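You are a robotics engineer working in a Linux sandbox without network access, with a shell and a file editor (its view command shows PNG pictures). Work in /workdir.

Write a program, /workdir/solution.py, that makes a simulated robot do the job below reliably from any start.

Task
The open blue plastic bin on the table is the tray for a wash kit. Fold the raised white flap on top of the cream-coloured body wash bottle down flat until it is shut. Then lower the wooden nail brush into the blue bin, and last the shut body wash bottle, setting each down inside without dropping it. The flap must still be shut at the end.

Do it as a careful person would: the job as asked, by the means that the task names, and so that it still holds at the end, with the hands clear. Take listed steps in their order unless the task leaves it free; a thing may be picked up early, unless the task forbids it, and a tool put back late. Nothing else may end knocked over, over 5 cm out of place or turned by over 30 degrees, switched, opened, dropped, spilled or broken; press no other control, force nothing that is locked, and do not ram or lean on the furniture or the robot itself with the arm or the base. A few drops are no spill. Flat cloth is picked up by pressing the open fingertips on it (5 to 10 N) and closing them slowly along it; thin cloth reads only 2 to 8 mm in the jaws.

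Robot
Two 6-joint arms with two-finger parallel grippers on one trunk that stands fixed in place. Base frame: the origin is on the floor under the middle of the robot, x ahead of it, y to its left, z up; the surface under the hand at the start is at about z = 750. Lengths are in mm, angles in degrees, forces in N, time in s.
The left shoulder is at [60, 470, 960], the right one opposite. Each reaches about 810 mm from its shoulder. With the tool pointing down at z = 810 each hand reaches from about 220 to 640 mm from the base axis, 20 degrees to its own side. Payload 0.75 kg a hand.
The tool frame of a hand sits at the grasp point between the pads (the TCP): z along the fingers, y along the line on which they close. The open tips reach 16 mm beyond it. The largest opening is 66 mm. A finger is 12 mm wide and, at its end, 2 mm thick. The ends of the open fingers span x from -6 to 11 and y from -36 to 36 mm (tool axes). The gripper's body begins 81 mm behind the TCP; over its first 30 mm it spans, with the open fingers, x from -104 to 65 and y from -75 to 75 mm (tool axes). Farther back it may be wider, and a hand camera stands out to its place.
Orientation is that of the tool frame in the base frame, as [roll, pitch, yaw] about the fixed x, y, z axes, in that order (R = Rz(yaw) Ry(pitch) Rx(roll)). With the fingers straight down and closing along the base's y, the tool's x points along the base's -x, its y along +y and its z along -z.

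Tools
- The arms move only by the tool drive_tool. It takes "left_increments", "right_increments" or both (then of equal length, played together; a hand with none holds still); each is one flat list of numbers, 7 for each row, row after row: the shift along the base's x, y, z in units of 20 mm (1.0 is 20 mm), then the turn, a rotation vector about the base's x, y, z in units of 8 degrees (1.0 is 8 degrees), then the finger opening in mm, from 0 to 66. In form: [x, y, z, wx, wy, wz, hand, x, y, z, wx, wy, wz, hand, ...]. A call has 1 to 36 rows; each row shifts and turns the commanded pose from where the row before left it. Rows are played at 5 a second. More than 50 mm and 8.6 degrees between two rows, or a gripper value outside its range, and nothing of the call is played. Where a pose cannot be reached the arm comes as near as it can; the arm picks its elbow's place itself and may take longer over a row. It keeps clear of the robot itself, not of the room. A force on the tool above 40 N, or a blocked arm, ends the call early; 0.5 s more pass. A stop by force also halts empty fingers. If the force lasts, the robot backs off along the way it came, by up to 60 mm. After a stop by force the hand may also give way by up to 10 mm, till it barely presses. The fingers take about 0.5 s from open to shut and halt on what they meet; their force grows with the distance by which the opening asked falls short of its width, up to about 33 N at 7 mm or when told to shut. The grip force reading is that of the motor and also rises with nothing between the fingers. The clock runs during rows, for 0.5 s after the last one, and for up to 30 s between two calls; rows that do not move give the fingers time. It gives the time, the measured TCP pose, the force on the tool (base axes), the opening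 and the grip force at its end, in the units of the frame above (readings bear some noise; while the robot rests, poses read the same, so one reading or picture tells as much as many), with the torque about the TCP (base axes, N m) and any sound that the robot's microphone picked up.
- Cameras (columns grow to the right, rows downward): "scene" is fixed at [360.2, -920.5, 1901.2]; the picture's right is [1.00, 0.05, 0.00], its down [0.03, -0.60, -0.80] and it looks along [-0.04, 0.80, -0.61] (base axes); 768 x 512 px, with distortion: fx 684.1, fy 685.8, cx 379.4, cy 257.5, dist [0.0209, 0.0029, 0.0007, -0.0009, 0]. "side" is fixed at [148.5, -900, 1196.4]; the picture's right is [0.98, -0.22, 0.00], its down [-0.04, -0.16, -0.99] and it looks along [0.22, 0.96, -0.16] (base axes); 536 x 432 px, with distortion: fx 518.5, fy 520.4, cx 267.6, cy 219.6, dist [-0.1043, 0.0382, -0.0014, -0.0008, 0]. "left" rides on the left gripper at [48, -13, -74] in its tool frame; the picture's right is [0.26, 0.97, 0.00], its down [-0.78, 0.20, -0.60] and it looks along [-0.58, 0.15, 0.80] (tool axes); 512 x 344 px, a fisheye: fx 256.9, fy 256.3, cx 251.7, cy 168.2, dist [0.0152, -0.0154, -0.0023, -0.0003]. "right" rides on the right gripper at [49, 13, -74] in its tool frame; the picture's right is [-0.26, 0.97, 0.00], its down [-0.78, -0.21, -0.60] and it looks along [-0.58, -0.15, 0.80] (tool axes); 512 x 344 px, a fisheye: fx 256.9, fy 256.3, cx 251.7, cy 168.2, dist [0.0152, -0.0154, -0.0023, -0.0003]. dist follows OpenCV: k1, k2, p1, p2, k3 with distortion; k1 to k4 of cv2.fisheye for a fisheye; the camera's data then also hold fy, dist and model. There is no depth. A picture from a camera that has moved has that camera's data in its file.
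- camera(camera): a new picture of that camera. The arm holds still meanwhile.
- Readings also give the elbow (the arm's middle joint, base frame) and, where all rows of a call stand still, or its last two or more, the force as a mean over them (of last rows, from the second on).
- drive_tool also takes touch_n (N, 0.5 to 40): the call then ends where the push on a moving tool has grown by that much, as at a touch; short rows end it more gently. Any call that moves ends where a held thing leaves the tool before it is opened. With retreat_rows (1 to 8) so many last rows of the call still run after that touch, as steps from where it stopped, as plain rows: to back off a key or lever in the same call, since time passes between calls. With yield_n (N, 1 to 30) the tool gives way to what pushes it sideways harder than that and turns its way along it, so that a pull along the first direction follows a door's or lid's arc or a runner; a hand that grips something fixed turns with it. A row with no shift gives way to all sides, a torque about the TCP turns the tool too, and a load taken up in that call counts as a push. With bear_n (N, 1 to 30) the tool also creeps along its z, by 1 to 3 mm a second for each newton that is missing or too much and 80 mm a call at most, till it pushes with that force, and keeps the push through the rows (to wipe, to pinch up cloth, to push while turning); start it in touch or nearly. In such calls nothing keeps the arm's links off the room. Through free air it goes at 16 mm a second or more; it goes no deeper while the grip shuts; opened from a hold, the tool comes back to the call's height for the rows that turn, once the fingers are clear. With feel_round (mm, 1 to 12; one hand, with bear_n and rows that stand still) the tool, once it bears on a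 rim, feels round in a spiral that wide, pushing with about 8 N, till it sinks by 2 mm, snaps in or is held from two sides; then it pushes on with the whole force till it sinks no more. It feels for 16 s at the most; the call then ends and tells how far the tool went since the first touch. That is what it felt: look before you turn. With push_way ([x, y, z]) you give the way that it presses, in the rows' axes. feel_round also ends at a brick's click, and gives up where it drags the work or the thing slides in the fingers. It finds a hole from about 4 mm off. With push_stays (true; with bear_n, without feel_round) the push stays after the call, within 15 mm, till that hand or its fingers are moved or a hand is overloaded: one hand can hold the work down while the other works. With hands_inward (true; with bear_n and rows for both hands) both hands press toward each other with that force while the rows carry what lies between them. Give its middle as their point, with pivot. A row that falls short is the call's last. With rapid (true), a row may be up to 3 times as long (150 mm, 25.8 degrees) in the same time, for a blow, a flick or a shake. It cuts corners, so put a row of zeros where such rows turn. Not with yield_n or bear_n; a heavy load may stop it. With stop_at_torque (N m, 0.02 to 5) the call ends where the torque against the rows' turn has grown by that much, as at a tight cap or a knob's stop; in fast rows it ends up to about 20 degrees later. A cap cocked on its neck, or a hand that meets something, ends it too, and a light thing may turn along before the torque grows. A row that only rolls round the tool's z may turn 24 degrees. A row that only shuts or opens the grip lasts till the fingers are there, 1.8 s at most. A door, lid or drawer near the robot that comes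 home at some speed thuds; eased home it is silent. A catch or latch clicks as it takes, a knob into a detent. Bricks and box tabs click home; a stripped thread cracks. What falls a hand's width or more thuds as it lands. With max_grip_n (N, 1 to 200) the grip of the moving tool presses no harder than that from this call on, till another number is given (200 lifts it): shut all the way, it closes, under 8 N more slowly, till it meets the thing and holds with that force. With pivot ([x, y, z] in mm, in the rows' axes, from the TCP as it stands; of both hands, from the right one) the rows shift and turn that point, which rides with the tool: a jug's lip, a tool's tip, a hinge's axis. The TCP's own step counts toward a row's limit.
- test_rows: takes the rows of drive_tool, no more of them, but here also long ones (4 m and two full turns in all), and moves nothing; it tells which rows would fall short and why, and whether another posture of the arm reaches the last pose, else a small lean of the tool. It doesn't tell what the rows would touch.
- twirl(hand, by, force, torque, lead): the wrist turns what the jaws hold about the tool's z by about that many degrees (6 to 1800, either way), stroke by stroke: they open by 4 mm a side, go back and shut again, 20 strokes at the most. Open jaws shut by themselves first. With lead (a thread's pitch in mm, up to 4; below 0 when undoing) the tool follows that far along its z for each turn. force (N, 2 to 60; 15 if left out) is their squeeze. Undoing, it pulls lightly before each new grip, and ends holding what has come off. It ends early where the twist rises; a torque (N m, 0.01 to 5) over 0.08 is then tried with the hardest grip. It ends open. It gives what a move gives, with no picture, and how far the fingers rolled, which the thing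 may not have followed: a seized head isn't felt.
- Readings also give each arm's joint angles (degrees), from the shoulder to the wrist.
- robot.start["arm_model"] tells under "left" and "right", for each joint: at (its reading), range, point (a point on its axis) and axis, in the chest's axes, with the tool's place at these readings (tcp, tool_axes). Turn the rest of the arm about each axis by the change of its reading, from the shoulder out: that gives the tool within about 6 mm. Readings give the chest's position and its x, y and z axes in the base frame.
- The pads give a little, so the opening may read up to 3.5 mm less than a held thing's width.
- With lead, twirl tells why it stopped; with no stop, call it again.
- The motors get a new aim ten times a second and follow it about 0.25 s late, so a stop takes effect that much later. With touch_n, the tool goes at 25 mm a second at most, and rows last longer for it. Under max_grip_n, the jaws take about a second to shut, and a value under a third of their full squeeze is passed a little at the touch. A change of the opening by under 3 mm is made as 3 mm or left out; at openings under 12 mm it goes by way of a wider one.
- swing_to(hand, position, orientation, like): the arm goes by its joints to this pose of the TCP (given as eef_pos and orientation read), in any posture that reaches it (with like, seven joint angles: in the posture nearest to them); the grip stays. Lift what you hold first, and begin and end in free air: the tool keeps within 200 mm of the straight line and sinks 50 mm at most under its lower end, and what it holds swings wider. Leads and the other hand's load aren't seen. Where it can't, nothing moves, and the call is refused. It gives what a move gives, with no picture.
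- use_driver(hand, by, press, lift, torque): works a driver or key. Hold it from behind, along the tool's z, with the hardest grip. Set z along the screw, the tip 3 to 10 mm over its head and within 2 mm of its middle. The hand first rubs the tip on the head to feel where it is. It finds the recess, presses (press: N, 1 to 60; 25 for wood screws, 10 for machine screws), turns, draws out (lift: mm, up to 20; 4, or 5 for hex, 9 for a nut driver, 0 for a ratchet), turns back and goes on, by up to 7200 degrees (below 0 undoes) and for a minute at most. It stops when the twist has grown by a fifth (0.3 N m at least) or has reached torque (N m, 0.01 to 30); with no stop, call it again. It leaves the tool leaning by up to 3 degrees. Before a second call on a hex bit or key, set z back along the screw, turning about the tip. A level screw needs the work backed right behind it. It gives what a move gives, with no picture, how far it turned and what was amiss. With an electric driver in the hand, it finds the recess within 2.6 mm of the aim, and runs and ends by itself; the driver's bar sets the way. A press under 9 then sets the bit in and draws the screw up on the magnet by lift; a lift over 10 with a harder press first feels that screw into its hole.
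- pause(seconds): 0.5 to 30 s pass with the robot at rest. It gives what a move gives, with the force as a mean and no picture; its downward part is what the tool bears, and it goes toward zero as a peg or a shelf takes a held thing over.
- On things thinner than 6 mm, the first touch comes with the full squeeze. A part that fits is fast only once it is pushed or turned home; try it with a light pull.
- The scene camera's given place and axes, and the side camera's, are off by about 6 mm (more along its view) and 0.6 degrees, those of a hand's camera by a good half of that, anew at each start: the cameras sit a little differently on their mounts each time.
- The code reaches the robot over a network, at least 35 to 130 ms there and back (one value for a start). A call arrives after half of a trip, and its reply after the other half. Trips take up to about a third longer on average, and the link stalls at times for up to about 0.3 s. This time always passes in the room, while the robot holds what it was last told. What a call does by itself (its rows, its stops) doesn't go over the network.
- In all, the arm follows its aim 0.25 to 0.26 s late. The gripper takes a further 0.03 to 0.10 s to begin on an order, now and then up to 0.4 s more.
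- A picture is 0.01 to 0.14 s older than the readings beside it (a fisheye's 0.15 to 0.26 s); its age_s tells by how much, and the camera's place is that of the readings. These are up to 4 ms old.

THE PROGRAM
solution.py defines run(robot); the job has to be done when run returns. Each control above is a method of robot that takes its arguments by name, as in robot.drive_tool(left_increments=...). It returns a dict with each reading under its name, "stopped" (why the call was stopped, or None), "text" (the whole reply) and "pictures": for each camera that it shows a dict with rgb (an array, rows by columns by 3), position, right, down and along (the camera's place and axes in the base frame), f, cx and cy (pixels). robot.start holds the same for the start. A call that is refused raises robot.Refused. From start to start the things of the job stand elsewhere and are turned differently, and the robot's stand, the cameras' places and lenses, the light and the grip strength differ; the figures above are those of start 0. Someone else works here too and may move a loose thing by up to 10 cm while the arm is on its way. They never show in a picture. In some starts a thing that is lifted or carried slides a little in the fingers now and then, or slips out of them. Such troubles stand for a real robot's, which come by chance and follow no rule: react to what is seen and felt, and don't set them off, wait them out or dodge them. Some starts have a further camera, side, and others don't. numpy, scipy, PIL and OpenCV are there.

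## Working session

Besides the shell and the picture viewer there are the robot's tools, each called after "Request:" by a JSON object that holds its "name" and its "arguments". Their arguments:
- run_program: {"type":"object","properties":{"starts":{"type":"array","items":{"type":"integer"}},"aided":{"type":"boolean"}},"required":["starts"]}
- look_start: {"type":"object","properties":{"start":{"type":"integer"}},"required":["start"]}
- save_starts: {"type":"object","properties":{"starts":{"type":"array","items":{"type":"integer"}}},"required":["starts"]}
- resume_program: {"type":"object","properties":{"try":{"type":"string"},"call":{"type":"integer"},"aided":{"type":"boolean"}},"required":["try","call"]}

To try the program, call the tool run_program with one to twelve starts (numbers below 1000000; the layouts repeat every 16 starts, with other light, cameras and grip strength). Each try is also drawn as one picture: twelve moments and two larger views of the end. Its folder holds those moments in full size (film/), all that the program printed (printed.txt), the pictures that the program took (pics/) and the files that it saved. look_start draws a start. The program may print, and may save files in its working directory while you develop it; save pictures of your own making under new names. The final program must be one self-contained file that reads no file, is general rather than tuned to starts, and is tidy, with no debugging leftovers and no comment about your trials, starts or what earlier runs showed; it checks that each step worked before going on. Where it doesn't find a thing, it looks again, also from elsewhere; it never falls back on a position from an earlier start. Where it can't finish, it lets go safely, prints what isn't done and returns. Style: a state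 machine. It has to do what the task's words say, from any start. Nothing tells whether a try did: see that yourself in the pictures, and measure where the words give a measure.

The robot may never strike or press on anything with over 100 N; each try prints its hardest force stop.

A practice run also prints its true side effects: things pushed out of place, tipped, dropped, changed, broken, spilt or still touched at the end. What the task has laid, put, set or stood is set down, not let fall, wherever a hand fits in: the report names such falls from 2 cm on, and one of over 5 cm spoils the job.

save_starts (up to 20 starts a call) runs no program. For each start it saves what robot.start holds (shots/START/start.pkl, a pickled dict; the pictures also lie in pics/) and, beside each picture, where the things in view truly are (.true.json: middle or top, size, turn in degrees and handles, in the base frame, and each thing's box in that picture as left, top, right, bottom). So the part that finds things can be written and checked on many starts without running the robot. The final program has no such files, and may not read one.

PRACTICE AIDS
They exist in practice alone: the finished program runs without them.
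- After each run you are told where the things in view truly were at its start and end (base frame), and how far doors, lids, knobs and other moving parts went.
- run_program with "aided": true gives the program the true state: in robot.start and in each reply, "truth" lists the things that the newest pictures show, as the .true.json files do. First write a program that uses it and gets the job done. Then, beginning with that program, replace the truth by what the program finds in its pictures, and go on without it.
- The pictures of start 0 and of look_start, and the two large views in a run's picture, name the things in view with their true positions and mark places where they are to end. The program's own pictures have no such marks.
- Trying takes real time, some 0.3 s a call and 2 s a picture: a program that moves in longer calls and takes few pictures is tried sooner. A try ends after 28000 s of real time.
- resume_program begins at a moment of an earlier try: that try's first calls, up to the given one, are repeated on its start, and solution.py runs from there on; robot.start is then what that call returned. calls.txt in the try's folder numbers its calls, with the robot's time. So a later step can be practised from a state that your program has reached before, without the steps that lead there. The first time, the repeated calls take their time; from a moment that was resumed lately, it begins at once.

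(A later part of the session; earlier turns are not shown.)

```bash
cd /workdir/dev; cat p4_arm.py
```

```text
# ---------------------------------------------------------------- arms

SHOULDERS = {"left": np.array([60.0, 470.0, 960.0]), "right": np.array([60.0, -470.0, 960.0])}
UPPER_ARM, FOREARM, HAND, UPPER_ARM_BEND = 305.9, 300.0, 199.7, 11.31
EASY_STRETCH, FULL_STRETCH = 562.0, 590.0  # of the wrist from the shoulder
JOINT_RANGES = np.array([[-120, 120], [-100, 68], [5, 175], [-110, 110], [14, 122], [-168, 168]])
WIDE_OPEN = 66.0
FREE_HEIGHT = TABLE_Z + 265.0  # from here up the empty hand passes over everything


class Setback(Exception):
    """A step did not work out; the state machine decides what comes next."""


class Slipped(Setback):
    """The held thing has left the fingers."""


def attitude(heading, pitch=0.0, roll=0.0):
    """Tool rotation with the fingers down, swung toward the heading by pitch and to its left by roll."""
    return spin(heading) @ about(0, roll) @ about(1, -np.asarray(pitch)) @ np.diag([-1.0, 1.0, -1.0])


def tool_pose(side, joints):
    """Position and rotation of the tool at the joint angles."""
    waist = spin(joints[0])
    forearm = waist @ about(1, joints[1] + joints[2])
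    rotation = forearm @ spin(joints[3]) @ about(1, joints[4]) @ spin(joints[5])
    return elbow_at(side, joints) + FOREARM * forearm[:, 2] + HAND * rotation[:, 2], rotation


def elbow_at(side, joints):
    return SHOULDERS[side] + UPPER_ARM * (spin(joints[..., 0]) @ about(1, joints[..., 1] + UPPER_ARM_BEND))[..., 2]


def joints_for(side, position, rotation):
    """Elbow-up joint angles for one or many tool poses, and how far the wrist is from the shoulder."""
    wrist = position - HAND * rotation[..., 2] - SHOULDERS[side]
    stretch = np.linalg.norm(wrist, axis=-1)
    span = np.clip(stretch, 100.0, UPPER_ARM + FOREARM - 3)
    waist = np.degrees(np.arctan2(wrist[..., 1], wrist[..., 0]))
    slope = np.degrees(np.arccos(wrist[..., 2] / stretch))
    lift = np.degrees(np.arccos((UPPER_ARM ** 2 + span ** 2 - FOREARM ** 2) / (2 * UPPER_ARM * span)))
    bend = np.degrees(np.arccos((span ** 2 - UPPER_ARM ** 2 - FOREARM ** 2) / (2 * UPPER_ARM * FOREARM)))
    rest = np.swapaxes(spin(waist) @ about(1, slope - lift + bend), -1, -2) @ rotation
    wrist_joints = np.degrees([np.arctan2(rest[..., 1, 2], rest[..., 0, 2]), np.arccos(np.clip(rest[..., 2, 2], -1, 1)),
                               np.arctan2(rest[..., 2, 1], -rest[..., 2, 0])])
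    return np.stack([waist, slope - lift - UPPER_ARM_BEND, bend + UPPER_ARM_BEND, *wrist_joints], -1), stretch


class Mount:
    """Finds how far a hand's camera sits from its given place, from where the open fingers show in its pictures."""
    OFFSETS = block(np.arange(-11, 11.1), np.arange(-8, 8.1), np.arange(-15, 15.1))

    def __init__(self, side, picture, position, rotation):
        edges, counts = FINGER_EDGES * [1, 1 if side == "left" else -1, 1], (14, 14, 4, 4, 10, 10)
        points = np.vstack([np.linspace(*edge, count) for edge, count in zip(edges, counts)]) @ rotation.T + position
        along = np.repeat(unit(edges[:, 1] - edges[:, 0]), counts, 0) @ rotation.T
        camera = Camera(picture)
        self.pixels = camera.project(points - (self.OFFSETS @ rotation.T)[:, None])
        self.normals = unit(camera.project(points + along) - camera.project(points))[:, ::-1] * [1, -1]
        self.evidence, self.offset = [], np.zeros(3)

    def add(self, picture):
        logs = np.log(cv2.GaussianBlur(np.asarray(picture["rgb"], np.float32), (0, 0), 1.3) + 20)
        slopes = sum(sample(cv2.Sobel(logs, -1, 1 - k, k) / 8, self.pixels) * self.normals[:, k, None] for k in (0, 1))
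        strength = np.linalg.norm(slopes, axis=-1)
        self.evidence.append((strength / (strength + 0.07)).mean(1))
        mean = np.mean(self.evidence, 0)
        self.offset = np.average(self.OFFSETS, 0, np.exp(60 * (mean - mean.max())))


class Arm:
    """One arm. Poses are level ones: the readings, corrected by the lean and rise that its camera has shown."""

    def __init__(self, robot, side):
        self.robot, self.side, self.shoulder = robot, side, SHOULDERS[side]
        self.opening = WIDE_OPEN
        self.held_width, self.load = None, []
        self.clicks = 0
        self.slack = np.zeros(6)
        self.waist_lean, self.rise, self.doubt = np.zeros(3), 0.0, 3.5
        self.read(robot.start)
        self.aim = self.rotation
        self.first_picture = robot.start["pictures"][side], self.read_position, self.read_rotation
        self.mount = Mount(side, *self.first_picture)
        if self.width > WIDE_OPEN - 1:
            self.mount.add(self.first_picture[0])

    def read(self, reply):
        side = self.side
        self.read_position = np.array(reply[f"{side}_eef_pos"], float)
        self.read_rotation = Rotation.from_euler("xyz", reply[f"{side}_orientation"], degrees=True).as_matrix()
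        self.joints = np.delete(reply[f"{side}_joint angles"], 2) * ([-1, 1, 1, -1, 1, -1] if side == "left" else 1.0)
        self.width = reply[f"{side}_gripper_width"]

    @property
    def lean(self):
        return spin(self.joints[0]) @ self.waist_lean

    @property
    def position(self):
        return self.read_position + self.rise * UP

    @property
    def rotation(self):
        return turn(self.lean) @ self.read_rotation

    def learn(self, fit):
        """Take over a fit's corrections. The upright bottle shows the lean best; after it, no other thing counts."""
        telling = fit.thing.name == "bottle" and fit.thing.rest == "upright" and fit.shown > 0.65
        if telling or self.doubt > 1:
            self.waist_lean = spin(-self.joints[0]) @ fit.lean
            self.doubt = 1.0 if telling else 2.5
        self.rise = fit.rise

    def bearing(self, point):
        """Direction from the shoulder to the point, in degrees."""
        return np.degrees(np.arctan2(*(point - self.shoulder)[1::-1]))

    def distance(self, point):
        return np.linalg.norm((point - self.shoulder)[..., :2], axis=-1)

    def unlean(self, position, rotation):
        """The tool rotation to be read when it truly has the given one."""
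        return turn(-spin(self.bearing(position.reshape(-1, 3).mean(0))) @ self.waist_lean) @ rotation

    def solve(self, position, rotation):
        return joints_for(self.side, position - self.rise * UP, self.unlean(position, rotation))

    def raised(self, position, rotation, height):
        """The position lifted to at least the height, and drawn toward the shoulder where the reach demands it."""
        lift = np.maximum(height - position[..., 2], 0.0)[..., None] * UP
        wrist = position - self.rise * UP - HAND * self.unlean(position, rotation)[..., 2] - self.shoulder
        stretch = np.clip(np.linalg.norm(wrist, axis=-1), EASY_STRETCH, FULL_STRETCH - 1)
        allowed = np.sqrt(np.maximum(stretch ** 2 - (wrist + lift)[..., 2] ** 2, 1.0))
        excess = np.maximum(np.linalg.norm(wrist[..., :2], axis=-1) - allowed, 0.0)
        return position + lift - excess[..., None] * unit(wrist * [1, 1, 0])

    def drive(self, steps):
        """Play (shift, turn) steps and one of rest; tells whether all were played."""
        rows = [[*(shift / 20), *(rotvec / 8), self.opening] for shift, rotvec in steps] + [[0] * 6 + [self.opening]]
        for first in range(0, len(rows), 36):
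            reply = self.robot.drive_tool(**{f"{self.side}_increments": np.ravel(rows[first:first + 36]).tolist()})
            self.read(reply)
            self.clicks += any(line.startswith("heard") and "click" in line for line in reply["text"].splitlines())
            if self.held_width is not None and self.width < 0.5 * self.held_width:
                self.held_width, self.load = None, []
                raise Slipped("the thing has slipped out of the fingers")
            if reply["stopped"]:
                return False
        return True

    def shift(self, offset):
        """Move the commanded pose by the offset, whatever the joints make of it."""
        count = int(np.linalg.norm(offset) / 12) + 1
        return self.drive([(np.asarray(offset, float) / count, np.zeros(3))] * count)

    def set_opening(self, opening):
        changed = opening != self.opening
        self.opening, self.held_width, self.load = opening, None, []
        if changed:
            self.drive([(np.zeros(3), np.zeros(3))])

    def follow(self, poses, pace=30.0):
        """Pass through the poses. Friction alone may stop a stretched arm; it then goes on more slowly."""
        for attempt in range(10):
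            before = self.position
            if self.play(poses, 8.0 if attempt else pace):
                return
            stretched = self.solve(self.position, self.rotation)[1] > EASY_STRETCH - 20
            if attempt and not (stretched and np.linalg.norm(self.position - before) > 2):
                break
            left = np.linalg.norm(poses[-1][0] - self.position)
            poses = [pose for pose in poses[:-1] if np.linalg.norm(poses[-1][0] - pose[0]) < left - 10] + poses[-1:]
        raise Setback("the arm is held up")

    def play(self, poses, pace):
        """Pass through the poses joint by joint, leading each joint by the play that its friction gives it."""
        start, joints, slack = self.joints, self.joints, self.slack
        aims, self.aim = [joints + slack], poses[-1][1]
        for position, rotation in poses:
            goal = self.solve(position, rotation)[0]
            play = np.array([0.13, self.distance(position) / 520, 0.35, 0.35, 0.2, 0.15])
            slack = np.where(np.abs(goal - joints) > 0.15, np.sign(goal - joints) * play, slack)
            aims += [joints + slack + 0.1 * (goal - joints), goal + slack]
            joints = goal
        played = self.drive([step for pair in zip(aims, aims[1:]) for step in self.steps_between(*pair, pace)])
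        moved = self.joints - start
        carried = np.clip(self.slack + aims[-1] - aims[0] - moved, -play, play)
        self.slack = np.where(np.abs(moved) > 0.35, slack, carried)
        return played

    def steps_between(self, first, last, pace):
        count = int(abs(last[2] - first[2]) / (3 if min(first[2], last[2]) < 60 else 12)) + 1
        while True:
            poses = [tool_pose(self.side, joints) for joints in np.linspace(first, last, count + 1)]
            steps = [(b[0] - a[0], turn_of(b[1] @ a[1].T)) for a, b in zip(poses, poses[1:])]
            longest = max(max(np.linalg.norm(shift) / pace, np.linalg.norm(rotvec) / 8) for shift, rotvec in steps)
            if longest <= 1:
                return steps
            count = max(count + 1, int(count * longest))

    def move(self, position, rotation, tolerance=2.5, pace=20.0):
        """Go straight to a nearby pose and correct until the readings agree."""
        for _ in range(5):
            count = int(np.linalg.norm(position - self.position) / 35) + 1
            self.follow([(point, rotation) for point in np.linspace(self.position, position, count + 1)[1:]], pace)
            miss = np.linalg.norm(position - self.position)
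            if miss < tolerance:
                return
        if miss > tolerance + 8:
            raise Setback("the hand cannot get to its place")

    def column(self, position, rotation, height):
        """Poses from the given one straight up to the height."""
        count = int(max(height - position[2], 0) / 45) + 1
        return [(self.raised(position, rotation, z), rotation) for z in np.linspace(position[2], height, count + 1)[1:]]

    def lift(self, height):
        if self.position[2] < height - 8:
            self.follow(self.column(self.position, self.aim, height), 20.0)
        if self.position[2] < height - 25:
            raise Setback("the hand cannot rise")

    def travel(self, position, rotation, height, tolerance=6.0):
        """Go to a pose by way of the given height."""
        self.lift(height)
        above = self.column(position, rotation, height)[::-1]
        self.follow(above[:1])
        if position[2] < height:
            if np.linalg.norm(self.position - above[0][0]) > 8:
                self.move(*above[0], tolerance=8.0)
            self.follow(above[1:] + [(position, rotation)], 20.0)
        if np.linalg.norm(self.position - position) > tolerance:
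            self.move(position, rotation, tolerance)

    def park(self):
        home = self.shoulder * [1, 0.85, 1] + [220, 0, 160]
        if np.linalg.norm(self.position - home) > 50:
            self.travel(home, attitude(0), FREE_HEIGHT, tolerance=40.0)

    def press_down(self, farthest, hardest, done=lambda: False):
        """Go down in small steps until the command is hardest mm past what stops the hand; tells how far past it is."""
        start, lead = self.position, 0.0
        while lead < hardest and start[2] - self.position[2] < farthest and not done():
            before = self.position
            drift = (start - before) * [0.5, 0.5, 0]
            played = self.shift(drift - 4 * UP)
            sunk = before[2] - self.position[2]
            lead = 0.0 if sunk > 3.2 and lead < 5 else max(lead + 4 - sunk, 0.0)
            if not played:
                break
        return lead

    def view_of(self, picture, position, rotation):
        """A picture taken at this pose of the tool, with the fingers and their load masked as they are now."""
        picture = {**picture, "position": picture["position"] + rotation @ self.mount.offset}
        view = View(picture, position, self.lean, self.rise, self.doubt)
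        view.hide([hull @ rotation.T + position for hull in finger_hulls(self.width)], 4)
        view.hide([part @ rotation.T + position for part in self.load], 10)
        if self.load:
            view.least_share = 0.25
        return view

    def view(self):
        picture = self.robot.camera(camera=self.side)["pictures"][self.side]
        if self.width > WIDE_OPEN - 1 and len(self.mount.evidence) < 6:
            self.mount.add(picture)
        return self.view_of(picture, self.read_position, self.read_rotation)

    def field_of_view(self):
        """A function that tells by how many pixels points of the tool frame lie inside the picture's free part."""
        _, position, rotation = self.first_picture
        view = self.view_of(*self.first_picture)
        free = np.pad(view.clear > 0, 200).astype(np.uint8)
        depth = cv2.distanceTransform(free, cv2.DIST_L2, 3) - cv2.distanceTransform(1 - free, cv2.DIST_L2, 3)
        last = np.array(depth.shape[::-1]) - 1
        return lambda points: sample(depth, np.clip(view.project(points @ rotation.T + position) + 200, 0, last))
```

```bash
cd /workdir/dev; cat p5_plan.py; cat dbg.py
```

```text
# ---------------------------------------------------------------- choosing poses

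TIP_LENGTH, BACK_OFF = 16.0, 65.0
UNFIT = 45.0  # a plan that costs more is out of reach or too tight


def edge_points(xs, ys, zs, spacing=16.0):
    """Points along the edges of a box."""
    axes = [np.linspace(low, high, int(np.ceil((high - low) / spacing)) + 1) for low, high in (xs, ys, zs)]
    points = block(*axes)
    return points[((points == [xs[0], ys[0], zs[0]]) | (points == [xs[1], ys[1], zs[1]])).sum(1) >= 2]


def body_points(side):
    """The gripper's rail, cameras and motor, in the tool frame."""
    seat = -13 if side == "left" else 13
    return np.vstack([edge_points((-28, 30), (-75, 75), (-100, -75), 25.0),
                      edge_points((40, 65), (seat - 12, seat + 12), (-95, -65), 30.0),
                      edge_points((-108, -50), (-27, 27), (-140, -100), 20.0),
                      edge_points((-30, 30), (-30, 30), (-215, -120), 32.0)])


BODY_POINTS = {side: body_points(side) for side in SHOULDERS}
GRIPPER_CORNERS = np.array([[0, 0, 16], [0, -75, -90], [0, 75, -90], [65, 0, -80], [-108, 0, -120], [0, 0, -215]], float)
FINGER_POINTS = np.vstack([block((-half_x, half_x), (-half_y, half_y), (z,))
                           for z, half_x, half_y in ((16, 7, 36), (-4, 13, 44), (-24, 20, 52), (-45, 27, 60), (-60, 31, 61))])


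def one(poses):
    """The first of many poses."""
    return poses[0][0], poses[1][0]


def posed(points, positions, rotations):
    """Points of the tool frame in the base frame, for each of many poses."""
    return positions[:, None] + points @ np.swapaxes(rotations, 1, 2)


def prisms(thing, entered=False):
    """The thing as upright boxes: x, y, yaw, half sizes and top. A bin to be entered is a pit between thick walls."""
    if thing.name == "bin" and entered:
        x, y, far = BIN_HALF_WIDTH - 3, BIN_HALF_LENGTH - 3, 300.0
        gate = BIN_HALF_WIDTH - BIN_LIP
        boxes = [((x, far), (-far, far), BIN_HEIGHT), ((-far, -x), (-far, far), BIN_HEIGHT),
                 ((-far, far), (y - 8, far), BIN_HEIGHT), ((-far, far), (-far, -y), BIN_LOW_END),
                 ((gate, far), (-far, -y), BIN_HEIGHT), ((-far, -gate), (-far, -y), BIN_HEIGHT)]
    else:
        parts = replace(thing, foot=np.zeros(3), yaw=0.0).parts()
        groups = [parts[:-3], parts[-3:]] if thing.name == "bottle" else [parts]
        boxes = [(*zip(points.min(0)[:2], points.max(0)[:2]), points[:, 2].max()) for points in map(np.vstack, groups)]
    return [[*(thing.foot + spin(thing.yaw) @ [np.mean(xs), np.mean(ys), 0])[:2], thing.yaw,
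             np.ptp(xs) / 2, np.ptp(ys) / 2, thing.foot[2] + top] for xs, ys, top in boxes]


class Room:
    """What is known of the room: upright boxes for the things and for the feet of the robot's arms,
    and a zone between the robot and the things that can hold no wall."""

    def __init__(self, things, visited, entered=False):
        feet = [[*shoulder[:2], 0, 70, 70, shoulder[2]] for shoulder in SHOULDERS.values()]
        self.boxes = np.array(feet + [prism for thing in things for prism in prisms(thing, entered)], np.float32)
        corners = [block((-150, 250), (-570, 570), (0,))] + [part for thing in things + visited for part in thing.parts()]
        self.bounds = ConvexHull(np.vstack(corners)[:, :2]).equations

    def clearance(self, clouds):
        """The least gap between each cloud of points and the boxes; below zero where they overlap."""
        x, y, z = np.moveaxis(clouds.astype(np.float32), -1, 0).copy()
        least = np.full(len(clouds), np.inf)
        for centre_x, centre_y, yaw, half_x, half_y, top in self.boxes:
            cos, sin = np.cos(np.radians(yaw)), np.sin(np.radians(yaw))
            across = np.abs((x - centre_x) * cos + (y - centre_y) * sin) - half_x
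            along = np.abs((y - centre_y) * cos - (x - centre_x) * sin) - half_y
            least = np.minimum(least, np.maximum(np.maximum(across, along), z - top).min(-1))
        return least

    def overhang(self, positions, rotations):
        """How far the gripper reaches out of the zone, for each pose."""
        return (posed(GRIPPER_CORNERS, positions, rotations)[..., :2] @ self.bounds[:, :2].T + self.bounds[:, 2]).max((1, 2))


def over(value, limit, scale):
    """A cost that grows once the value passes the limit."""
    return (np.maximum(value - limit, 0) / scale) ** 2


def under(value, limit, scale):
    return over(limit, value, scale)


def reach_cost(arm, positions, rotations):
    """Cost of the postures for tool poses: mild for a long reach or a twisted wrist, steep past the limits."""
    joints, stretch = arm.solve(positions, rotations)
    cost = over(stretch, 545, 17) + (joints[:, 3] / 50) ** 2 + (joints[:, 5] / 250) ** 2
    limits = over(joints, JOINT_RANGES[:, 1], 0.5) + under(joints, JOINT_RANGES[:, 0], 0.5)
    # An upper arm that leans back swings the elbow out beside or behind the robot, where a wall may stand.
    waist, back = np.radians([joints[:, 0], np.minimum(joints[:, 1], 0)])
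    outward = np.sign(arm.shoulder[1]) * np.sin(waist) * np.sin(back) * UPPER_ARM
    cost += over(outward, 80, 4) + under(joints[:, 1], -27, 2)
    return cost + over(np.abs(joints[:, 5]), 145, 20) + over(stretch, FULL_STRETCH - 4, 1.0) + limits.sum(1)


def room_cost(arm, positions, rotations, room, height, load=None):
    """Cost of tight room for the arm and its load, at the poses and on the way up from them to the height."""
    body = posed(BODY_POINTS[arm.side], positions, rotations)
    wrists, elbows = positions - HAND * rotations[..., 2], elbow_at(arm.side, arm.solve(positions, rotations)[0])
    forearms = np.linspace(wrists, (wrists + elbows) / 2, 7, axis=1) - 28 * UP
    clouds = [posed(FINGER_POINTS, positions, rotations), body, forearms]
    clouds = np.concatenate(clouds + ([] if load is None else [posed(load, positions, rotations)]), 1)
    gaps = room.clearance(clouds)
    for share in (0.25, 0.5, 0.75, 1.0):
        way = arm.raised(positions, rotations, positions[:, 2] + share * (height - positions[:, 2])) - positions
        drawn = np.linalg.norm(way[:, :2], axis=1) > 1
        gaps[drawn] = np.minimum(gaps[drawn], room.clearance(clouds[drawn] + way[drawn, None]))
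    joints = arm.solve(positions + way, rotations)[0]
    cost = under(gaps, 26, 7) + under(gaps, 7, 1.0) + over(joints[:, 4], JOINT_RANGES[4, 1], 0.5)
    return cost + under(body[..., 2].min(1), TABLE_Z + 95, 20) + over(room.overhang(positions, rotations), 50, 30)


def minimise(cost, ranges, guess=None):
    """The least costly values within the ranges, and that cost: random trials, narrowed round the best ones."""
    random = np.random.default_rng(0)
    low, high = np.array(ranges, float).T
    points = random.uniform(low, high, (300 * len(low), len(low))) if guess is None else np.clip([guess], low, high)
    costs = cost(points)
    for keep, spread in zip(np.geomspace(40, 2, 16).astype(int), np.geomspace(0.15, 0.006, 16)):
        best = np.argsort(costs)[:keep]
        steps = random.normal(size=(400 // len(best), len(best), len(low))) * spread * np.minimum(high - low, 120)
        trials = np.clip(points[best] + steps * (random.random(steps.shape) < 0.6), low, high)
        scores = np.vstack([cost(trials.reshape(-1, len(low))).reshape(len(trials), -1), costs[best]])
        trials = np.concatenate([trials, points[None, best]])
        points, costs = trials[scores.argmin(0), np.arange(len(best))], scores.min(0)
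    return points[np.argmin(costs)], float(costs.min())


def look_pose(arm, things, room, margin, lowest, wish, over_point=None):
    """A tool pose above lowest that shows the things with a margin in mm, turned little from the wished rotation.

    With over_point, the hand keeps close above that point.
    """
    clouds = [thing.to_base(BIN_RIM[[0, 27, 56, 83] * 4 + [14, 42, 70], 0]) if thing.name == "bin" else np.vstack(thing.parts())
              for thing in things]
    points = np.vstack([cloud[::len(cloud) // 24 | 1] for cloud in clouds])
    points = points + margin * unit((points - things[0].foot) * [1, 1, 0])
    inside = arm.field_of_view()
    middle, roam = (things[0].foot, 150.0) if over_point is None else (over_point, 60.0)
    tilt = 6.0 if len(arm.load) > 1 else 22.0  # the bottle is carried about level

    def poses(values):
        return middle * [1, 1, 0] + values[:, 3:], turn(values[:, :3] * [1, 1, 0]) @ spin(values[:, 2]) @ wish

    def cost(values):
        positions, rotations = poses(values)
        hidden = ramp(inside((points - positions[:, None]) @ rotations), 14, -30).mean(1)
        strays = (values - [0, 0, 0, 0, 0, lowest]) / [tilt, tilt, 25, roam, roam, 60]
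        return ((strays ** 2).sum(1) + (25 if arm.load else 60) * hidden + reach_cost(arm, positions, rotations)
                + over(room.overhang(positions, rotations), 25, 12))

    values, least = minimise(cost, [(-60, 60), (-60, 60), (-180, 180), (-300, 300), (-300, 300), (lowest, lowest + 200)])
    if least > 2 * UNFIT:
        raise Setback("there is no place to look from")
    return one(poses(values[None]))


def sweep_poses(bottle, angles, stance):
    """Tool poses at which the tip of the finger behind the flap carries it along, for the flap's angles.

    A stance is a half turn of the hand (0 or 1), its pitch, and how far its fingers point to the bottle's front.
    """
    flip, pitch, roll = np.asarray(stance).T
    sign = np.where(flip > 0.5, -1.0, 1.0)
    rotations = attitude(bottle.yaw + 90 * (1 - sign), pitch, -sign * roll)
    behind = sign[..., None] * rotations[..., 1] * WIDE_OPEN / 2 + TIP_LENGTH * rotations[..., 2]
    poses = []
    for angle in angles:
        # While the flap leans back the pad meets its top edge; from there on the tip bears on its face.
        edge = swing_flap([0, -CAP_RADIUS, FLAP_TOP], angle) - 8 * UP
        tip = edge if angle > 90 else swing_flap([0, -11.5, FLAP_TOP], angle)
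        poses.append((bottle.to_base(tip) - behind, rotations))
    return poses


def plan_sweep(arm, bottle, others):
    """The least costly stance for folding the flap, and its cost."""
    room = Room(others, [bottle])

    def cost(stances):
        poses = sweep_poses(bottle, (135, 80, 10), stances)
        reach = np.max([reach_cost(arm, positions + 10 * UP, rotations) for positions, rotations in poses], 0)
        leaning = (stances[:, 1] / 20) ** 2 + (stances[:, 2] / np.where(stances[:, 2] < 0, 3, 14)) ** 2
        return reach + leaning + room_cost(arm, *poses[0], room, FREE_HEIGHT)

    return minimise(cost, [(0, 1), (-40, 40), (-7, 30)])


# For each thing and rest: the height of the grip, the widths that the fingers may read, the ranges of the grip's
# pitch, offset and roll, and the ranges of the drop's roll and added pitch.
BRUSH_RANGES = [(-10, 45), (-10, 26), (-30, 30)], [(-35, 35), (-15, 15)]
GRIPS = {
    ("brush", "upright"): (31.0, (28, 44), *BRUSH_RANGES),
    ("brush", "on its back"): (24.0, (24, 44), *BRUSH_RANGES),
    ("brush", "on its side"): (29.0, (16, 44), *BRUSH_RANGES),
    ("bottle", "upright"): (CAP_BOTTOM + 12.5, (30, 48), [(0, 70), (0, 0), (0, 0)], [(0, 0), (0, 0)]),
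    ("bottle", "lying"): (28.0, (54, 65), [(-10, 30), (0, 0), (0, 0)], [(-8, 8), (-8, 8)]),
}


class Transfer:
    """Costs and poses for one arm that takes a thing to a site: the bin, or a spot on the table.

    A grip is the hand's heading on the thing, its pitch, its offset along that heading, and its roll.
    A drop is the thing's place and yaw in the site's frame, and the hand's roll and added pitch there.
    """

    def __init__(self, arm, thing, others, site):
        self.arm, self.thing, self.others, self.site = arm, thing, others, site
        in_bin = site.name == "bin"
        self.standing = thing.name == "bottle" and thing.rest == "upright"
        self.grip_height, self.widths, grip_ranges, lean_ranges = GRIPS[thing.name, thing.rest]
        self.grip_ranges = [(-90, 270)] + grip_ranges
        self.drop_ranges = ([(-30, 30), (-75, 75), (-90, 270)] if in_bin else [(0, 0)] * 3) + lean_ranges
        points = np.vstack(replace(thing, foot=np.zeros(3), yaw=0.0).parts())
        low, high = points.min(0), points.max(0)
        self.outline = edge_points((low[0], high[0]), (low[1], high[1]), (0, min(high[2], 120.0)), 48.0)
        self.middle = (low + high) * [0.5, 0.5, 0]
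        tops = [prism[5] for other in others for prism in prisms(other)] + [TABLE_Z + BIN_HEIGHT]
        self.height = max(tops) + self.grip_height + (32 if self.standing else 45)
        self.floor = site.foot[2] + (BIN_FLOOR if in_bin else 0.0)
        self.around_pick, self.around_site = Room(others, [thing]), Room(others, [thing, site], in_bin)
        if in_bin and thing.rest == "lying":
            # There is no lane for it beside the brush, so it is laid on top.
            self.floor += BRUSH_HEIGHT
            self.around_site = Room([site], [thing], in_bin)

    def hold(self, grips):
        """The hand's heading and place in the thing's level frame."""
        headings = grips[:, 0] if self.standing else 180 * np.round(grips[:, 0] / 180)
        return headings, spin(headings)[..., 0] * grips[:, 2:3] + self.grip_height * UP

    def pick_poses(self, grips):
        headings, places = self.hold(grips)
        thing = self.thing
        return thing.foot + places @ spin(thing.yaw).T, attitude(thing.yaw + headings, grips[:, 1], grips[:, 3])

    def approach_poses(self, grips):
        """Poses short of the grips from which the camera has the whole thing in view."""
        positions, rotations = self.pick_poses(grips)
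        return positions - BACK_OFF * rotations[..., 2] + (grips[:, 2:3] + 6) * rotations[..., 0], rotations

    def in_hand(self, points, grips):
        """Points of the thing's level frame in the tool frame, for each grip."""
        headings, places = self.hold(grips)
        return (points - places[:, None]) @ attitude(headings, grips[:, 1])

    def targets(self, drops):
        """The points of the site's floor under the middle of the thing."""
        return (drops[:, :3] * [1, 1, 0]) @ spin(self.site.yaw).T + [*self.site.foot[:2], self.floor]

    def drop_poses(self, grips, drops):
        headings = self.site.yaw + drops[:, 2] + self.hold(grips)[0]
        rotations = attitude(headings, grips[:, 1] + drops[:, 4], drops[:, 3])
        hanging = self.in_hand(self.outline, grips) @ np.swapaxes(rotations, 1, 2)
        positions = self.targets(drops) - hanging.mean(1)
        positions[:, 2] = self.floor - hanging[..., 2].min(1)
        return positions, rotations

    def dropped(self, drop):
        """The thing as it will rest."""
        yaw = wrap(self.site.yaw + drop[2])
        return replace(self.thing, foot=self.targets(drop[None])[0] - spin(yaw) @ self.middle, yaw=yaw)

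    def pick_cost(self, grips):
        positions, rotations = self.pick_poses(grips)
        heading, pitch, offset, roll = grips.T
        cost = (pitch / 30) ** 2 + (offset / 24) ** 2 + (roll / 11) ** 2 + over(np.abs(roll), 14, 3)
        cost += reach_cost(self.arm, positions, rotations)
        if self.standing:
            # The flap's tab would catch in a finger, and a steep grip blinds the camera.
            cost += over(np.abs(wrap(heading + 90, 180)), 10, 14) + over(np.abs(wrap(heading + 90, 180)), 30, 1.5)
            cost += over(pitch, 35, 7) + over(self.arm.solve(positions, rotations)[1], EASY_STRETCH, 4)
        return cost + np.maximum(room_cost(self.arm, positions, rotations, self.around_pick, self.height),
                                 room_cost(self.arm, *self.approach_poses(grips), self.around_pick, FREE_HEIGHT))

    def drop_cost(self, grips, drops):
        positions, rotations = self.drop_poses(grips, drops)
        cost = (drops[:, 3] / 16) ** 2 + (drops[:, 4] / 7) ** 2 + reach_cost(self.arm, positions, rotations)
        if self.site.name == "bin":
            # The brush is best laid toward the bin's low end, and the bottle stood in the other half.
            cost += ((drops[:, 1] + 50) / 60) ** 2 if self.thing.name == "brush" else ((drops[:, 1] - 40) / 90) ** 2
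        if self.standing:
            # Errors of the hand's lean cancel out if the wrist is turned alike at both ends.
            wrists = [self.arm.solve(*poses)[0][:, 5] for poses in (self.pick_poses(grips), (positions, rotations))]
            cost += (np.subtract(*wrists) / 60) ** 2
        load = self.in_hand(self.outline, grips)
        return cost + room_cost(self.arm, positions, rotations, self.around_site, self.height, load)

    def plan(self):
        """The best grip and drop, and their cost."""
        values, cost = minimise(lambda v: self.pick_cost(v[:, :4]) + self.drop_cost(v[:, :4], v[:, 4:]),
                                self.grip_ranges + self.drop_ranges)
        return values[:4], values[4:], cost

    def plan_drop(self, grip, guess=None):
        """The best drop for a given grip, and its cost."""
        return minimise(lambda drops: self.drop_cost(np.tile(grip, (len(drops), 1)), drops), self.drop_ranges, guess)


def best_transfer(arms, thing, others, site):
    """The least costly transfer by any of the arms, with its grip, drop and cost."""
    near = [arm for arm in arms if max(arm.distance(thing.foot), arm.distance(site.foot)) < 800] or arms[:1]
    plans = [(transfer, *transfer.plan()) for transfer in (Transfer(arm, thing, others, site) for arm in near)]
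    return min(plans, key=lambda plan: plan[3])


def bare_spots(view, things, arms):
    """Spots of bare table that both arms reach, best first. The table is known to extend between the things."""
    axes = np.arange(180.0, 700, 20), np.arange(-300.0, 301, 20), [TABLE_Z]
    feet = np.float32([thing.foot[:2] for thing in things])
    spots = np.array([spot for spot in block(*axes) if cv2.pointPolygonTest(feet, tuple(spot[:2]), True) > -25])
    if not len(spots):
        return []
    patches = spots[:, None] + np.vstack([oval(radius, radius, 0, count=radius // 2) for radius in range(10, 91, 10)])
    grey = np.log(view.image.mean(-1) + 20)
    slopes = np.hypot(cv2.Sobel(grey, -1, 1, 0), cv2.Sobel(grey, -1, 0, 1)) / 8
    busy = np.percentile(sample(slopes, view.project(patches)), 96, axis=1)
    costs = (np.max([arm.distance(spots) for arm in arms], 0) / 20 + over(busy, 0.04, 0.015)
             + under(Room(things, []).clearance(spots[:, None]), 110, 15))
    best = []
    for spot in spots[np.argsort(costs)[:len(spots) // 4 + 1]]:
        if all(np.linalg.norm(spot - other) > 55 for other in best):
            best.append(spot)
    return best[:2]

# ======== development hooks
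import pickle as _pk, time as _tm, traceback as _tb
np.set_printoptions(suppress=True,precision=1,linewidth=220)
_NM={'bin':'bottle bin','brush':'nail brush','bottle':'body wash bottle'}
class _R:
    def __init__(s,r): s.r=r; s.start=r.start; s.Refused=r.Refused; s.T={t['name']:t for t in r.start.get('truth',[])}; s.n=0; s.t=0; s.log=open('log.txt','w'); s.pics=[]; s.last=None
    def p(s,*a): print(*a,file=s.log,flush=True)
    def _t(s,r):
        s.n+=1; s.t=r.get('time',s.t)
        for t in r.get('truth',[]):
            o=s.T.get(t['name'])
            if o and t['name'] in _NM.values() and s.job and not(s.job.arm and s.job.arm.held_width and _NM[s.job.target]==t['name']):
                d=np.linalg.norm(np.subtract(t['centre'],o['centre']))
                if d>2.5 or abs(t['tilt']-o['tilt'])>1: s.p('      !! moved',t['name'],o['centre'],'->',t['centre'],'yaw',o['yaw'],t['yaw'],'tilt',t['tilt'])
            s.T[t['name']]=t
    def drive_tool(s,**k):
        r=s.r.drive_tool(**k); s._t(r); h='left' if 'left_increments' in k else 'right'; rows=np.reshape(k[h+'_increments'],(-1,7))
        ex=[l[:60] for l in r['text'].split('\n') if not l.startswith(('time','left','right','chest','stop'))]
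        a=s.job.arm; f=s.T.get('body wash bottle flip lid',{}).get('now'); tr=''
        if a and a.held_width and _NM[s.job.target] in s.T:
            t=s.T[_NM[s.job.target]]; tr=f"held {np.array(t['centre'])-r[h+'_eef_pos']} tilt {t['tilt']} z {t['foot_top_z'][0]}"
            if s.job.target=='bottle': tr+=f" ax {np.degrees(unit(np.subtract(s.T['body wash bottle flip lid']['centre'],t['centre']))[:2])}"
        if a:
            Rm=turn(a.lean)@Rotation.from_euler('xyz',r[h+'_orientation'],degrees=True).as_matrix(); tr+=f" rerr {np.linalg.norm(turn_of(Rm@a.aim.T)):.1f} s{joints_for(h,np.array(r[h+'_eef_pos']),turn(-a.lean)@Rm)[1]:.0f}"
        s.p(f"      .{s.n} t{s.t:.0f} {h[0]} n{len(rows)} d{rows[:,:3].sum(0)*20} at",np.array(r[h+'_eef_pos']),'F',np.array(r[h+'_wrist_force']).round(),'w',r[h+'_gripper_width'],'flap',f,tr,*(['STOP',r['stopped'][11:90]] if r['stopped'] else []),*ex)
        return r
    def camera(s,**k):
        r=s.r.camera(**k); s._t(r); s.last=r['pictures'][k['camera']]; return r
def _wrap(cls,name,fn):
    old=getattr(cls,name); setattr(cls,name,lambda s,*a,**k:fn(old,s,*a,**k))
def _sight(old,s,exp,*a,**k):
    name=exp.name; f=old(s,exp,*a,**k); R=s.robot; t=R.T.get(_NM[name]); arm=s.arm
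    R.pics.append(dict(pic=R.last,mount=arm.mount.offset,tool=(arm.read_position,arm.read_rotation),width=arm.width,load=arm.load,name=name,lean=arm.lean,rise=arm.rise,doubt=arm.doubt,known=vars(exp),things={k:vars(t) for k,t in s.things.items()},truth=dict(R.T),fit=f and {**vars(f),'thing':vars(f.thing)},held=arm.held_width and s.target,call=R.n,side=arm.side))
    if f: R.p(f"   see#{len(R.pics)-1} {name} z{arm.position[2]:.0f} s{f.score:.2f} sh{f.shown:.2f} {f.thing.rest}",f.thing.foot,f'yaw {f.thing.yaw:.0f} flap {f.thing.flap:.0f} lean',f.lean,f'rise {f.rise:.1f}',*(['err',f.thing.foot[:2]-t['centre'][:2],f"{wrap(f.thing.yaw-t['yaw'],360 if name=='bin' else 180):.1f}"] if t else []))
    else: R.p(f'   see#{len(R.pics)-1}',name,'NONE')
    return f
_wrap(Job,'identify',_sight)
def _state(n):
    def f(old,s,*a,**k):
        s.robot.state=n; s.robot.p(f'{n.upper()} {s.target} call {s.robot.n} t {s.robot.t:.0f}')
        try: return old(s,*a,**k)
        except Exception as e: s.robot.p('  ** SETBACK',repr(e)); raise
    _wrap(Job,n,f)
for _n in 'search fold press pick place inspect recover set_down'.split(): _state(_n)
def _pl(old,s,*a,**k):
    r=old(s,*a,**k); s.arm.robot.p('   plan',s.arm.side,s.site.name,*[np.round(x,1) for x in r]); return r
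_wrap(Transfer,'plan_drop',_pl)
def _pt(old,s):
    old(s); t=s.transfer; s.robot.p('   transfer',t.arm.side,t.site.name,t.site.foot,round(t.site.yaw),s.grip,s.drop,'cost',t.pick_cost(s.grip[None]),t.drop_cost(s.grip[None],s.drop[None]))
_wrap(Job,'plan_transfer',_pt)
def _st(old,s):
    r=old(s); s.robot.p('   stance',r[0].side,r[1]); return r
_wrap(Job,'take_stance',_st)
def run(robot):
    R=_R(robot); R.job=None; t0=_tm.time()
    try: R.job=Job(R); R.job.run()
    except Exception: R.p(_tb.format_exc()); print(_tb.format_exc())
    R.p('END',R.t,R.n,'real',round(_tm.time()-t0)); _pk.dump(R.pics,open('pics.pkl','wb'))
# practice-only: let go of the carried thing once, to rehearse the recovery
import os as _os
_SAB=__SAB__
def _key(s):
    t=s.robot.start.get('truth',[]); b=[x for x in t if x['name']=='body wash bottle']
    return b and tuple(int(c) for c in b[0]['centre'][:2])
def _lift(old,a,height):
    job=a.robot.job; todo=_SAB.get(_key(job))
    if a.held_width and todo and todo[0][0]==job.target and job.robot.state=='pick':
        _,h,off,rv=todo.pop(0); a.robot.p('   SABOTAGE',h,off)
        a.follow(a.column(a.position,a.aim,a.position[2]+h),20.)
        if off is not None: a.move(a.position+off,a.aim@turn(rv),15.)
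        a.robot.drive_tool(**{a.side+'_increments':[0,0,0,0,0,0,60.]*3})
    return old(a,height)
_wrap(Arm,'lift',_lift)
```

Request:
{"name": "run_program", "arguments": {"starts": [42,39,43,38], "aided": true}}

```text
start 42: the program ran to its end; ended at 282 s after 163 calls; force stops 0; side effects: none; picture: runs/014_start42/film.png
truly, at the start (base frame, mm): body wash bottle flip lid middle [292.0, 76.0, 944.0], turned to 110.0 degrees (shut 0.0, open 150.0); nail brush middle [512.0, 137.0, 767.0], turned 127.0 degrees; bottle bin middle [368.0, 418.0, 812.0], turned -45.0 degrees; body wash bottle middle [300.0, 105.0, 838.0], turned 165.0 degrees; kitchen scale tare button middle [554.0, -515.0, 769.0], slid to -0.0 (shut 0.0, open 2.0); bottle cap middle [600.0, -280.0, 831.0], turned -85.0 degrees; kitchen scale middle [640.0, -460.0, 759.0], turned -90.0 degrees; medium travel bottle middle [600.0, -280.0, 793.0], turned -85.0 degrees; bottle cap middle [690.0, -285.0, 831.0], turned -95.0 degrees; medium travel bottle middle [690.0, -285.0, 793.0], turned -95.0 degrees
truly, at the end (base frame, mm): body wash bottle flip lid middle [326.0, 366.0, 819.0], turned to -0.0 degrees (shut 0.0, open 150.0); nail brush middle [346.0, 383.0, 771.0], turned 135.0 degrees; bottle bin middle [368.0, 418.0, 812.0], turned -45.0 degrees; body wash bottle middle [387.0, 432.0, 796.0], turned -43.0 degrees; bottle cap middle [600.0, -280.0, 831.0], turned -85.0 degrees
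truly, parts that move: body wash bottle flip lid turns from 0 (shut) to 150 (open) degrees: 110 at the start, 0 to 110 on the way, -0 at the end; kitchen scale tare button slides from 0 (shut) to 2 (open) mm: -0 at the start, -0 to -0 on the way, -0 at the end; white spray button slides from 0 (shut) to 5 (open) mm: -0 at the start, -0 to -0 on the way, -0 at the end; blue spray button slides from 0 (shut) to 5 (open) mm: -0 at the start, -0 to -0 on the way, -0 at the end
pick: the hand cannot get to its place
pick: the thing has slipped out of the fingers
The flap is shut, and brush and bottle are in the bin.

start 39: the program ran to its end; ended at 401 s after 231 calls; force stops 0; side effects: nail brush was dropped, not set down; picture: runs/014_start39/film.png
truly, at the start (base frame, mm): body wash bottle flip lid middle [242.0, 125.0, 944.0], turned to 110.0 degrees (shut 0.0, open 150.0); nail brush middle [508.0, 26.0, 767.0], turned -23.0 degrees; bottle bin middle [328.0, 359.0, 812.0], turned 47.0 degrees; body wash bottle middle [271.0, 132.0, 838.0], turned 103.0 degrees; kitchen scale tare button middle [504.0, -515.0, 769.0], slid to -0.0 (shut 0.0, open 2.0); bottle cap middle [550.0, -280.0, 831.0], turned -85.0 degrees; kitchen scale middle [590.0, -460.0, 759.0], turned -90.0 degrees; medium travel bottle middle [550.0, -280.0, 793.0], turned -85.0 degrees; bottle cap middle [640.0, -285.0, 831.0], turned -95.0 degrees; medium travel bottle middle [640.0, -285.0, 793.0], turned -95.0 degrees; jar lid middle [419.0, -150.0, 779.0], turned 0.0 degrees; mixing cup middle [735.0, -395.0, 800.0], turned 0.0 degrees; travel jar middle [419.0, -150.0, 766.0], turned 0.0 degrees; white spray button middle [649.0, 496.0, 859.0], slid to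 -0.0 (shut 0.0, open 5.0); spray hood middle [649.0, 496.0, 856.0], turned -25.0 degrees
truly, at the end (base frame, mm): body wash bottle flip lid middle [271.0, 132.0, 930.0], turned to -0.0 degrees (shut 0.0, open 150.0); nail brush middle [226.0, 76.0, 767.0], turned 173.0 degrees; bottle bin middle [328.0, 359.0, 812.0], turned 47.0 degrees; body wash bottle middle [271.0, 132.0, 838.0], turned 103.0 degrees; bottle cap middle [550.0, -280.0, 831.0], turned -85.0 degrees; kitchen scale tare button middle [504.0, -515.0, 769.0], slid to -0.0 (shut 0.0, open 2.0); jar lid middle [419.0, -150.0, 779.0], turned 0.0 degrees; medium travel bottle middle [550.0, -280.0, 793.0], turned -85.0 degrees
truly, parts that move: body wash bottle flip lid turns from 0 (shut) to 150 (open) degrees: 110 at the start, -0 to 110 on the way, -0 at the end; kitchen scale tare button slides from 0 (shut) to 2 (open) mm: -0 at the start, -0 to -0 on the way, -0 at the end; white spray button slides from 0 (shut) to 5 (open) mm: -0 at the start, -0 to -0 on the way, -0 at the end; blue spray button slides from 0 (shut) to 5 (open) mm: -0 at the start, -0 to -0 on the way, -0 at the end
pick: the thing has slipped out of the fingers
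search: the brush is not found
pick: the hand cannot get to its place
pick: the hand cannot get to its place
pick: the hand cannot get to its place
pick: the hand cannot get to its place
pick: the hand cannot get to its place
pick: the hand cannot get to its place
pick: the hand cannot get to its place
pick: the hand cannot get to its place
pick: the hand cannot get to its place
Not done: the brush is not in the bin; the bottle is not in the bin

start 43: the program ran to its end; ended at 116 s after 71 calls; force stops 0; side effects: nail brush is still touched; picture: runs/014_start43/film.png
truly, at the start (base frame, mm): body wash bottle flip lid middle [293.0, 90.0, 944.0], turned to 110.0 degrees (shut 0.0, open 150.0); nail brush middle [601.0, 165.0, 767.0], turned -110.0 degrees; bottle bin middle [418.0, 366.0, 812.0], turned 131.0 degrees; body wash bottle middle [273.0, 68.0, 838.0], turned -43.0 degrees; jar lid middle [534.0, -100.0, 779.0], turned 0.0 degrees; travel jar middle [534.0, -100.0, 766.0], turned 0.0 degrees; bottle cap middle [600.0, -230.0, 831.0], turned -85.0 degrees
truly, at the end (base frame, mm): body wash bottle flip lid middle [273.0, 68.0, 930.0], turned to -0.0 degrees (shut 0.0, open 150.0); nail brush middle [392.0, 233.0, 895.0], turned -104.0 degrees; bottle bin middle [417.0, 365.0, 814.0], turned 131.0 degrees; body wash bottle middle [273.0, 68.0, 838.0], turned -43.0 degrees; jar lid middle [534.0, -100.0, 779.0], turned 0.0 degrees; travel jar middle [534.0, -100.0, 766.0], turned 0.0 degrees; white spray button middle [699.0, 546.0, 859.0], slid to -0.0 (shut 0.0, open 5.0); spray hood middle [699.0, 546.0, 856.0], turned -25.0 degrees; spray top middle [699.0, 546.0, 803.0], turned -25.0 degrees; slim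 spray bottle middle [699.0, 546.0, 795.0], turned -25.0 degrees
truly, parts that move: body wash bottle flip lid turns from 0 (shut) to 150 (open) degrees: 110 at the start, -0 to 110 on the way, -0 at the end; white spray button slides from 0 (shut) to 5 (open) mm: -0 at the start, -0 to -0 on the way, -0 at the end; blue spray button slides from 0 (shut) to 5 (open) mm: -0 at the start, -0 to -0 on the way, -0 at the end
pick: the hand cannot get to its place
recover: the hand cannot rise
recover: the hand cannot rise
recover: the hand cannot rise
recover: the hand cannot rise
recover: the hand cannot rise
recover: the hand cannot rise
recover: the hand cannot rise
recover: the hand cannot rise
recover: the hand cannot rise
recover: the hand cannot rise
recover: the hand cannot rise
recover: the hand cannot rise
recover: the hand cannot rise
recover: the hand cannot rise
recover: the hand cannot rise
recover: the hand cannot rise
Not done: the brush is not in the bin; the bottle is not in the bin

start 38: the program ran to its end; ended at 660 s after 268 calls; force stops 0; side effects: shower gel was dropped, not set down; picture: runs/014_start38/film.png
truly, at the start (base frame, mm): body wash bottle flip lid middle [216.0, 194.0, 944.0], turned to 110.0 degrees (shut 0.0, open 150.0); nail brush middle [392.0, 66.0, 767.0], turned -44.0 degrees; bottle bin middle [327.0, 400.0, 812.0], turned -54.0 degrees; body wash bottle middle [235.0, 217.0, 838.0], turned 139.0 degrees; kitchen scale tare button middle [504.0, -465.0, 769.0], slid to -0.0 (shut 0.0, open 2.0); kitchen scale middle [590.0, -410.0, 759.0], turned -90.0 degrees; bottle cap middle [550.0, -230.0, 831.0], turned -85.0 degrees; medium travel bottle middle [550.0, -230.0, 793.0], turned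 -85.0 degrees; bottle cap middle [640.0, -235.0, 831.0], turned -95.0 degrees; medium travel bottle middle [640.0, -235.0, 793.0], turned -95.0 degrees; mixing cup middle [735.0, -345.0, 800.0], turned 0.0 degrees
truly, at the end (base frame, mm): body wash bottle flip lid middle [216.0, 302.0, 783.0], turned to 0.0 degrees (shut 0.0, open 150.0); nail brush middle [303.0, 375.0, 772.0], turned 128.0 degrees; bottle bin middle [327.0, 400.0, 813.0], turned -54.0 degrees; body wash bottle middle [270.0, 227.0, 784.0], turned -142.0 degrees; kitchen scale tare button middle [504.0, -465.0, 769.0], slid to -0.0 (shut 0.0, open 2.0); bottle cap middle [550.0, -230.0, 831.0], turned -85.0 degrees
truly, parts that move: body wash bottle flip lid turns from 0 (shut) to 150 (open) degrees: 110 at the start, -0 to 110 on the way, 0 at the end; kitchen scale tare button slides from 0 (shut) to 2 (open) mm: -0 at the start, -0 to -0 on the way, -0 at the end; white spray button slides from 0 (shut) to 5 (open) mm: -0 at the start, -0 to -0 on the way, -0 at the end; blue spray button slides from 0 (shut) to 5 (open) mm: -0 at the start, -0 to -0 on the way, -0 at the end
pick: the thing has slipped out of the fingers
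pick: the thing has slipped out of the fingers
pick: the bottle is not where it was
pick: there is no way to bring the bottle to the bin
pick: there is no way to bring the bottle to the bin
pick: there is no way to bring the bottle to the bin
pick: there is no way to bring the bottle to the bin
pick: there is no way to bring the bottle to the bin
pick: there is no way to bring the bottle to the bin
pick: there is no way to bring the bottle to the bin
pick: there is no way to bring the bottle to the bin
pick: there is no way to bring the bottle to the bin
pick: there is no way to bring the bottle to the bin
pick: there is no way to bring the bottle to the bin
pick: there is no way to bring the bottle to the bin
Not done: the bottle is not in the bin
```

```bash
cd /workdir/dev; cat lg.sh; ./lg.sh 014s43 'PICK brush' 45 a | cut -c1-230
```

```text
#!/bin/bash
# lg.sh run [fromPattern] [n] [all]
f=$(ls -d /workdir/runs/${1/s/*_start})/log.txt
awk -v pat="${2:-.}" '$0~pat{p=1} p' $f | { if [ -z "$4" ]; then grep -v '^      \.'; else cat; fi; } | sed -e 's/  */ /g; s/\[ /[/g; s/ \]/]/g; s/ upright//; s/\. / /g; s/\.\]/]/g; s/flap -\?0\(\.0\)\? //' | cut -c1-200 | head -${3:-60}
PICK brush call 39 t 74
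 transfer left bin [416.5 359 750] 131 [45.5 -0.5 11.3 -14.7] [5.9 -45 -0.1 -0.4 4] cost [4] [2.4]
 .40 t78 l n3 d[-0.3 0.4 9.7] at [261.1 57 1015.7] F [-0 0 -9] w 66.0 rerr 0.2 s521
 .41 t82 l n16 d[296.1 114.1 -16.9] at [553.8 171.8 1014] F [-20 13 -6] w 66.0 rerr 3.7 s549
 see#8 brush z1013 s1.04 sh1.00 [600.6 161.4 750] yaw 70 lean [-0.4 2.4 1.9] rise -3.0 err [-0.4 -3.6] 0.4
 .43 t84 l n4 d[-14.9 14.7 3.6] at [540.2 186.2 1018.6] F [-23 12 -9] w 66.0 rerr 0.6 s563
 .44 t88 l n15 d[40.2 -20 -176.5] at [580.3 165.2 846.1] F [4 -3 6] w 66.0 rerr 0.6 s553
 see#9 brush z843 s1.04 sh1.00 [599.7 159.7 750] yaw 70 lean [-0.3 2.2 1.9] rise -3.3 err [-1.3 -5.3] -0.2
 .46 t90 l n7 d[22.9 13.6 -36.9] at [600.1 181.8 804.1] F [-20 10 3] w 66.0 rerr 0.4 s559
 .47 t91 l n3 d[7.5 0.3 -19.9] at [607.2 180.9 784.5] F [-22 13 4] w 66.0 rerr 0.4 s564
 see#10 brush z781 s1.02 sh0.74 [599.7 159.3 750] yaw 70 lean [-0.4 2.1 1.9] rise -3.2 err [-1.3 -5.7] -0.2
 !! moved nail brush [601.0, 165.0, 767.0] -> [604.0, 164.0, 767.0] yaw -110.0 -112.0 tilt 0
 .49 t93 l n2 d[0 0 0] at [609 181.2 784.7] F [-16 8 3] w 36.8 rerr 0.6 s565
 SABOTAGE 200 [-120 -40 0]
 .50 t97 l n17 d[-37.9 17.7 224] at [575.2 197.9 980.2] F [1 -0 -8] w 36.8 held [-6.2 -18.9 -17.2] tilt 1 z 945.0 rerr 0.6 s570
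 .51 t99 l n22 d[-192.7 6.9 -17.4] at [459.1 228.1 940.6] F [-16 9 -3] w 36.8 held [-15.1 -16.1 -8.6] tilt 50 z 906.0 rerr 35.5 s593
 .52 t100 l n11 d[-77.2 -19.6 27.8] at [456.1 228.6 936.8] F [7 -4 3] w 36.8 held [-16.1 -15.6 -7.8] tilt 52 z 902.0 rerr 34.2 s592
 .53 t101 l n10 d[-72.9 -20.8 47.3] at [453.8 228.5 934] F [6 -5 2] w 36.8 held [-15.8 -15.5 -8] tilt 52 z 900.0 rerr 33.5 s591
 .54 t102 l n11 d[-70.4 -20.9 49.2] at [450.8 229.3 930.4] F [12 -6 1] w 36.8 held [-15.8 -15.3 -7.4] tilt 54 z 897.0 rerr 32.4 s590
 .55 t103 l n12 d[-67.6 -21.8 53.1] at [447.7 231.1 926.3] F [18 -9 2] w 36.8 held [-15.7 -16.1 -7.3] tilt 55 z 893.0 rerr 31.1 s588
 ** SETBACK Setback('the hand cannot get to its place')
RECOVER brush call 55 t 103
SET_DOWN brush call 55 t 103
 .56 t104 l n10 d[-56.9 32.7 102.5] at [444.6 232 923.2] F [24 -13 1] w 36.8 held [-16.6 -16 -7.2] tilt 56 z 890.0 rerr 30.0 s587
 ** SETBACK Setback('the hand cannot rise')
 ** SETBACK Setback('the hand cannot rise')
RECOVER brush call 56 t 104
SET_DOWN brush call 56 t 104
 .57 t104 l n12 d[-55.2 31.7 92.7] at [439.8 234.3 917.7] F [23 -11 0] w 36.8 held [-16.8 -15.3 -6.7] tilt 58 z 885.0 rerr 28.2 s585
 ** SETBACK Setback('the hand cannot rise')
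 ** SETBACK Setback('the hand cannot rise')
RECOVER brush call 57 t 104
SET_DOWN brush call 57 t 104
 .58 t105 l n12 d[-50.8 28.9 97.7] at [434.1 237.5 911.7] F [12 -7 -2] w 36.8 held [-16.1 -15.5 -6.7] tilt 60 z 880.0 rerr 26.1 s582
 ** SETBACK Setback('the hand cannot rise')
 ** SETBACK Setback('the hand cannot rise')
RECOVER brush call 58 t 105
SET_DOWN brush call 58 t 105
 .59 t106 l n11 d[-45.4 26 104.4] at [429 239.6 905.8] F [25 -12 -1] w 36.8 held [-17 -15.6 -5.8] tilt 62 z 875.0 rerr 24.3 s579
 ** SETBACK Setback('the hand cannot rise')
 ** SETBACK Setback('the hand cannot rise')
RECOVER brush call 59 t 106
SET_DOWN brush call 59 t 106
 .60 t107 l n11 d[-40.3 23.2 110.8] at [426.7 240.8 903.7] F [6 -3 -4] w 36.8 held [-16.7 -15.8 -4.7] tilt 62 z 874.0 rerr 23.5 s578
 ** SETBACK Setback('the hand cannot rise')
```

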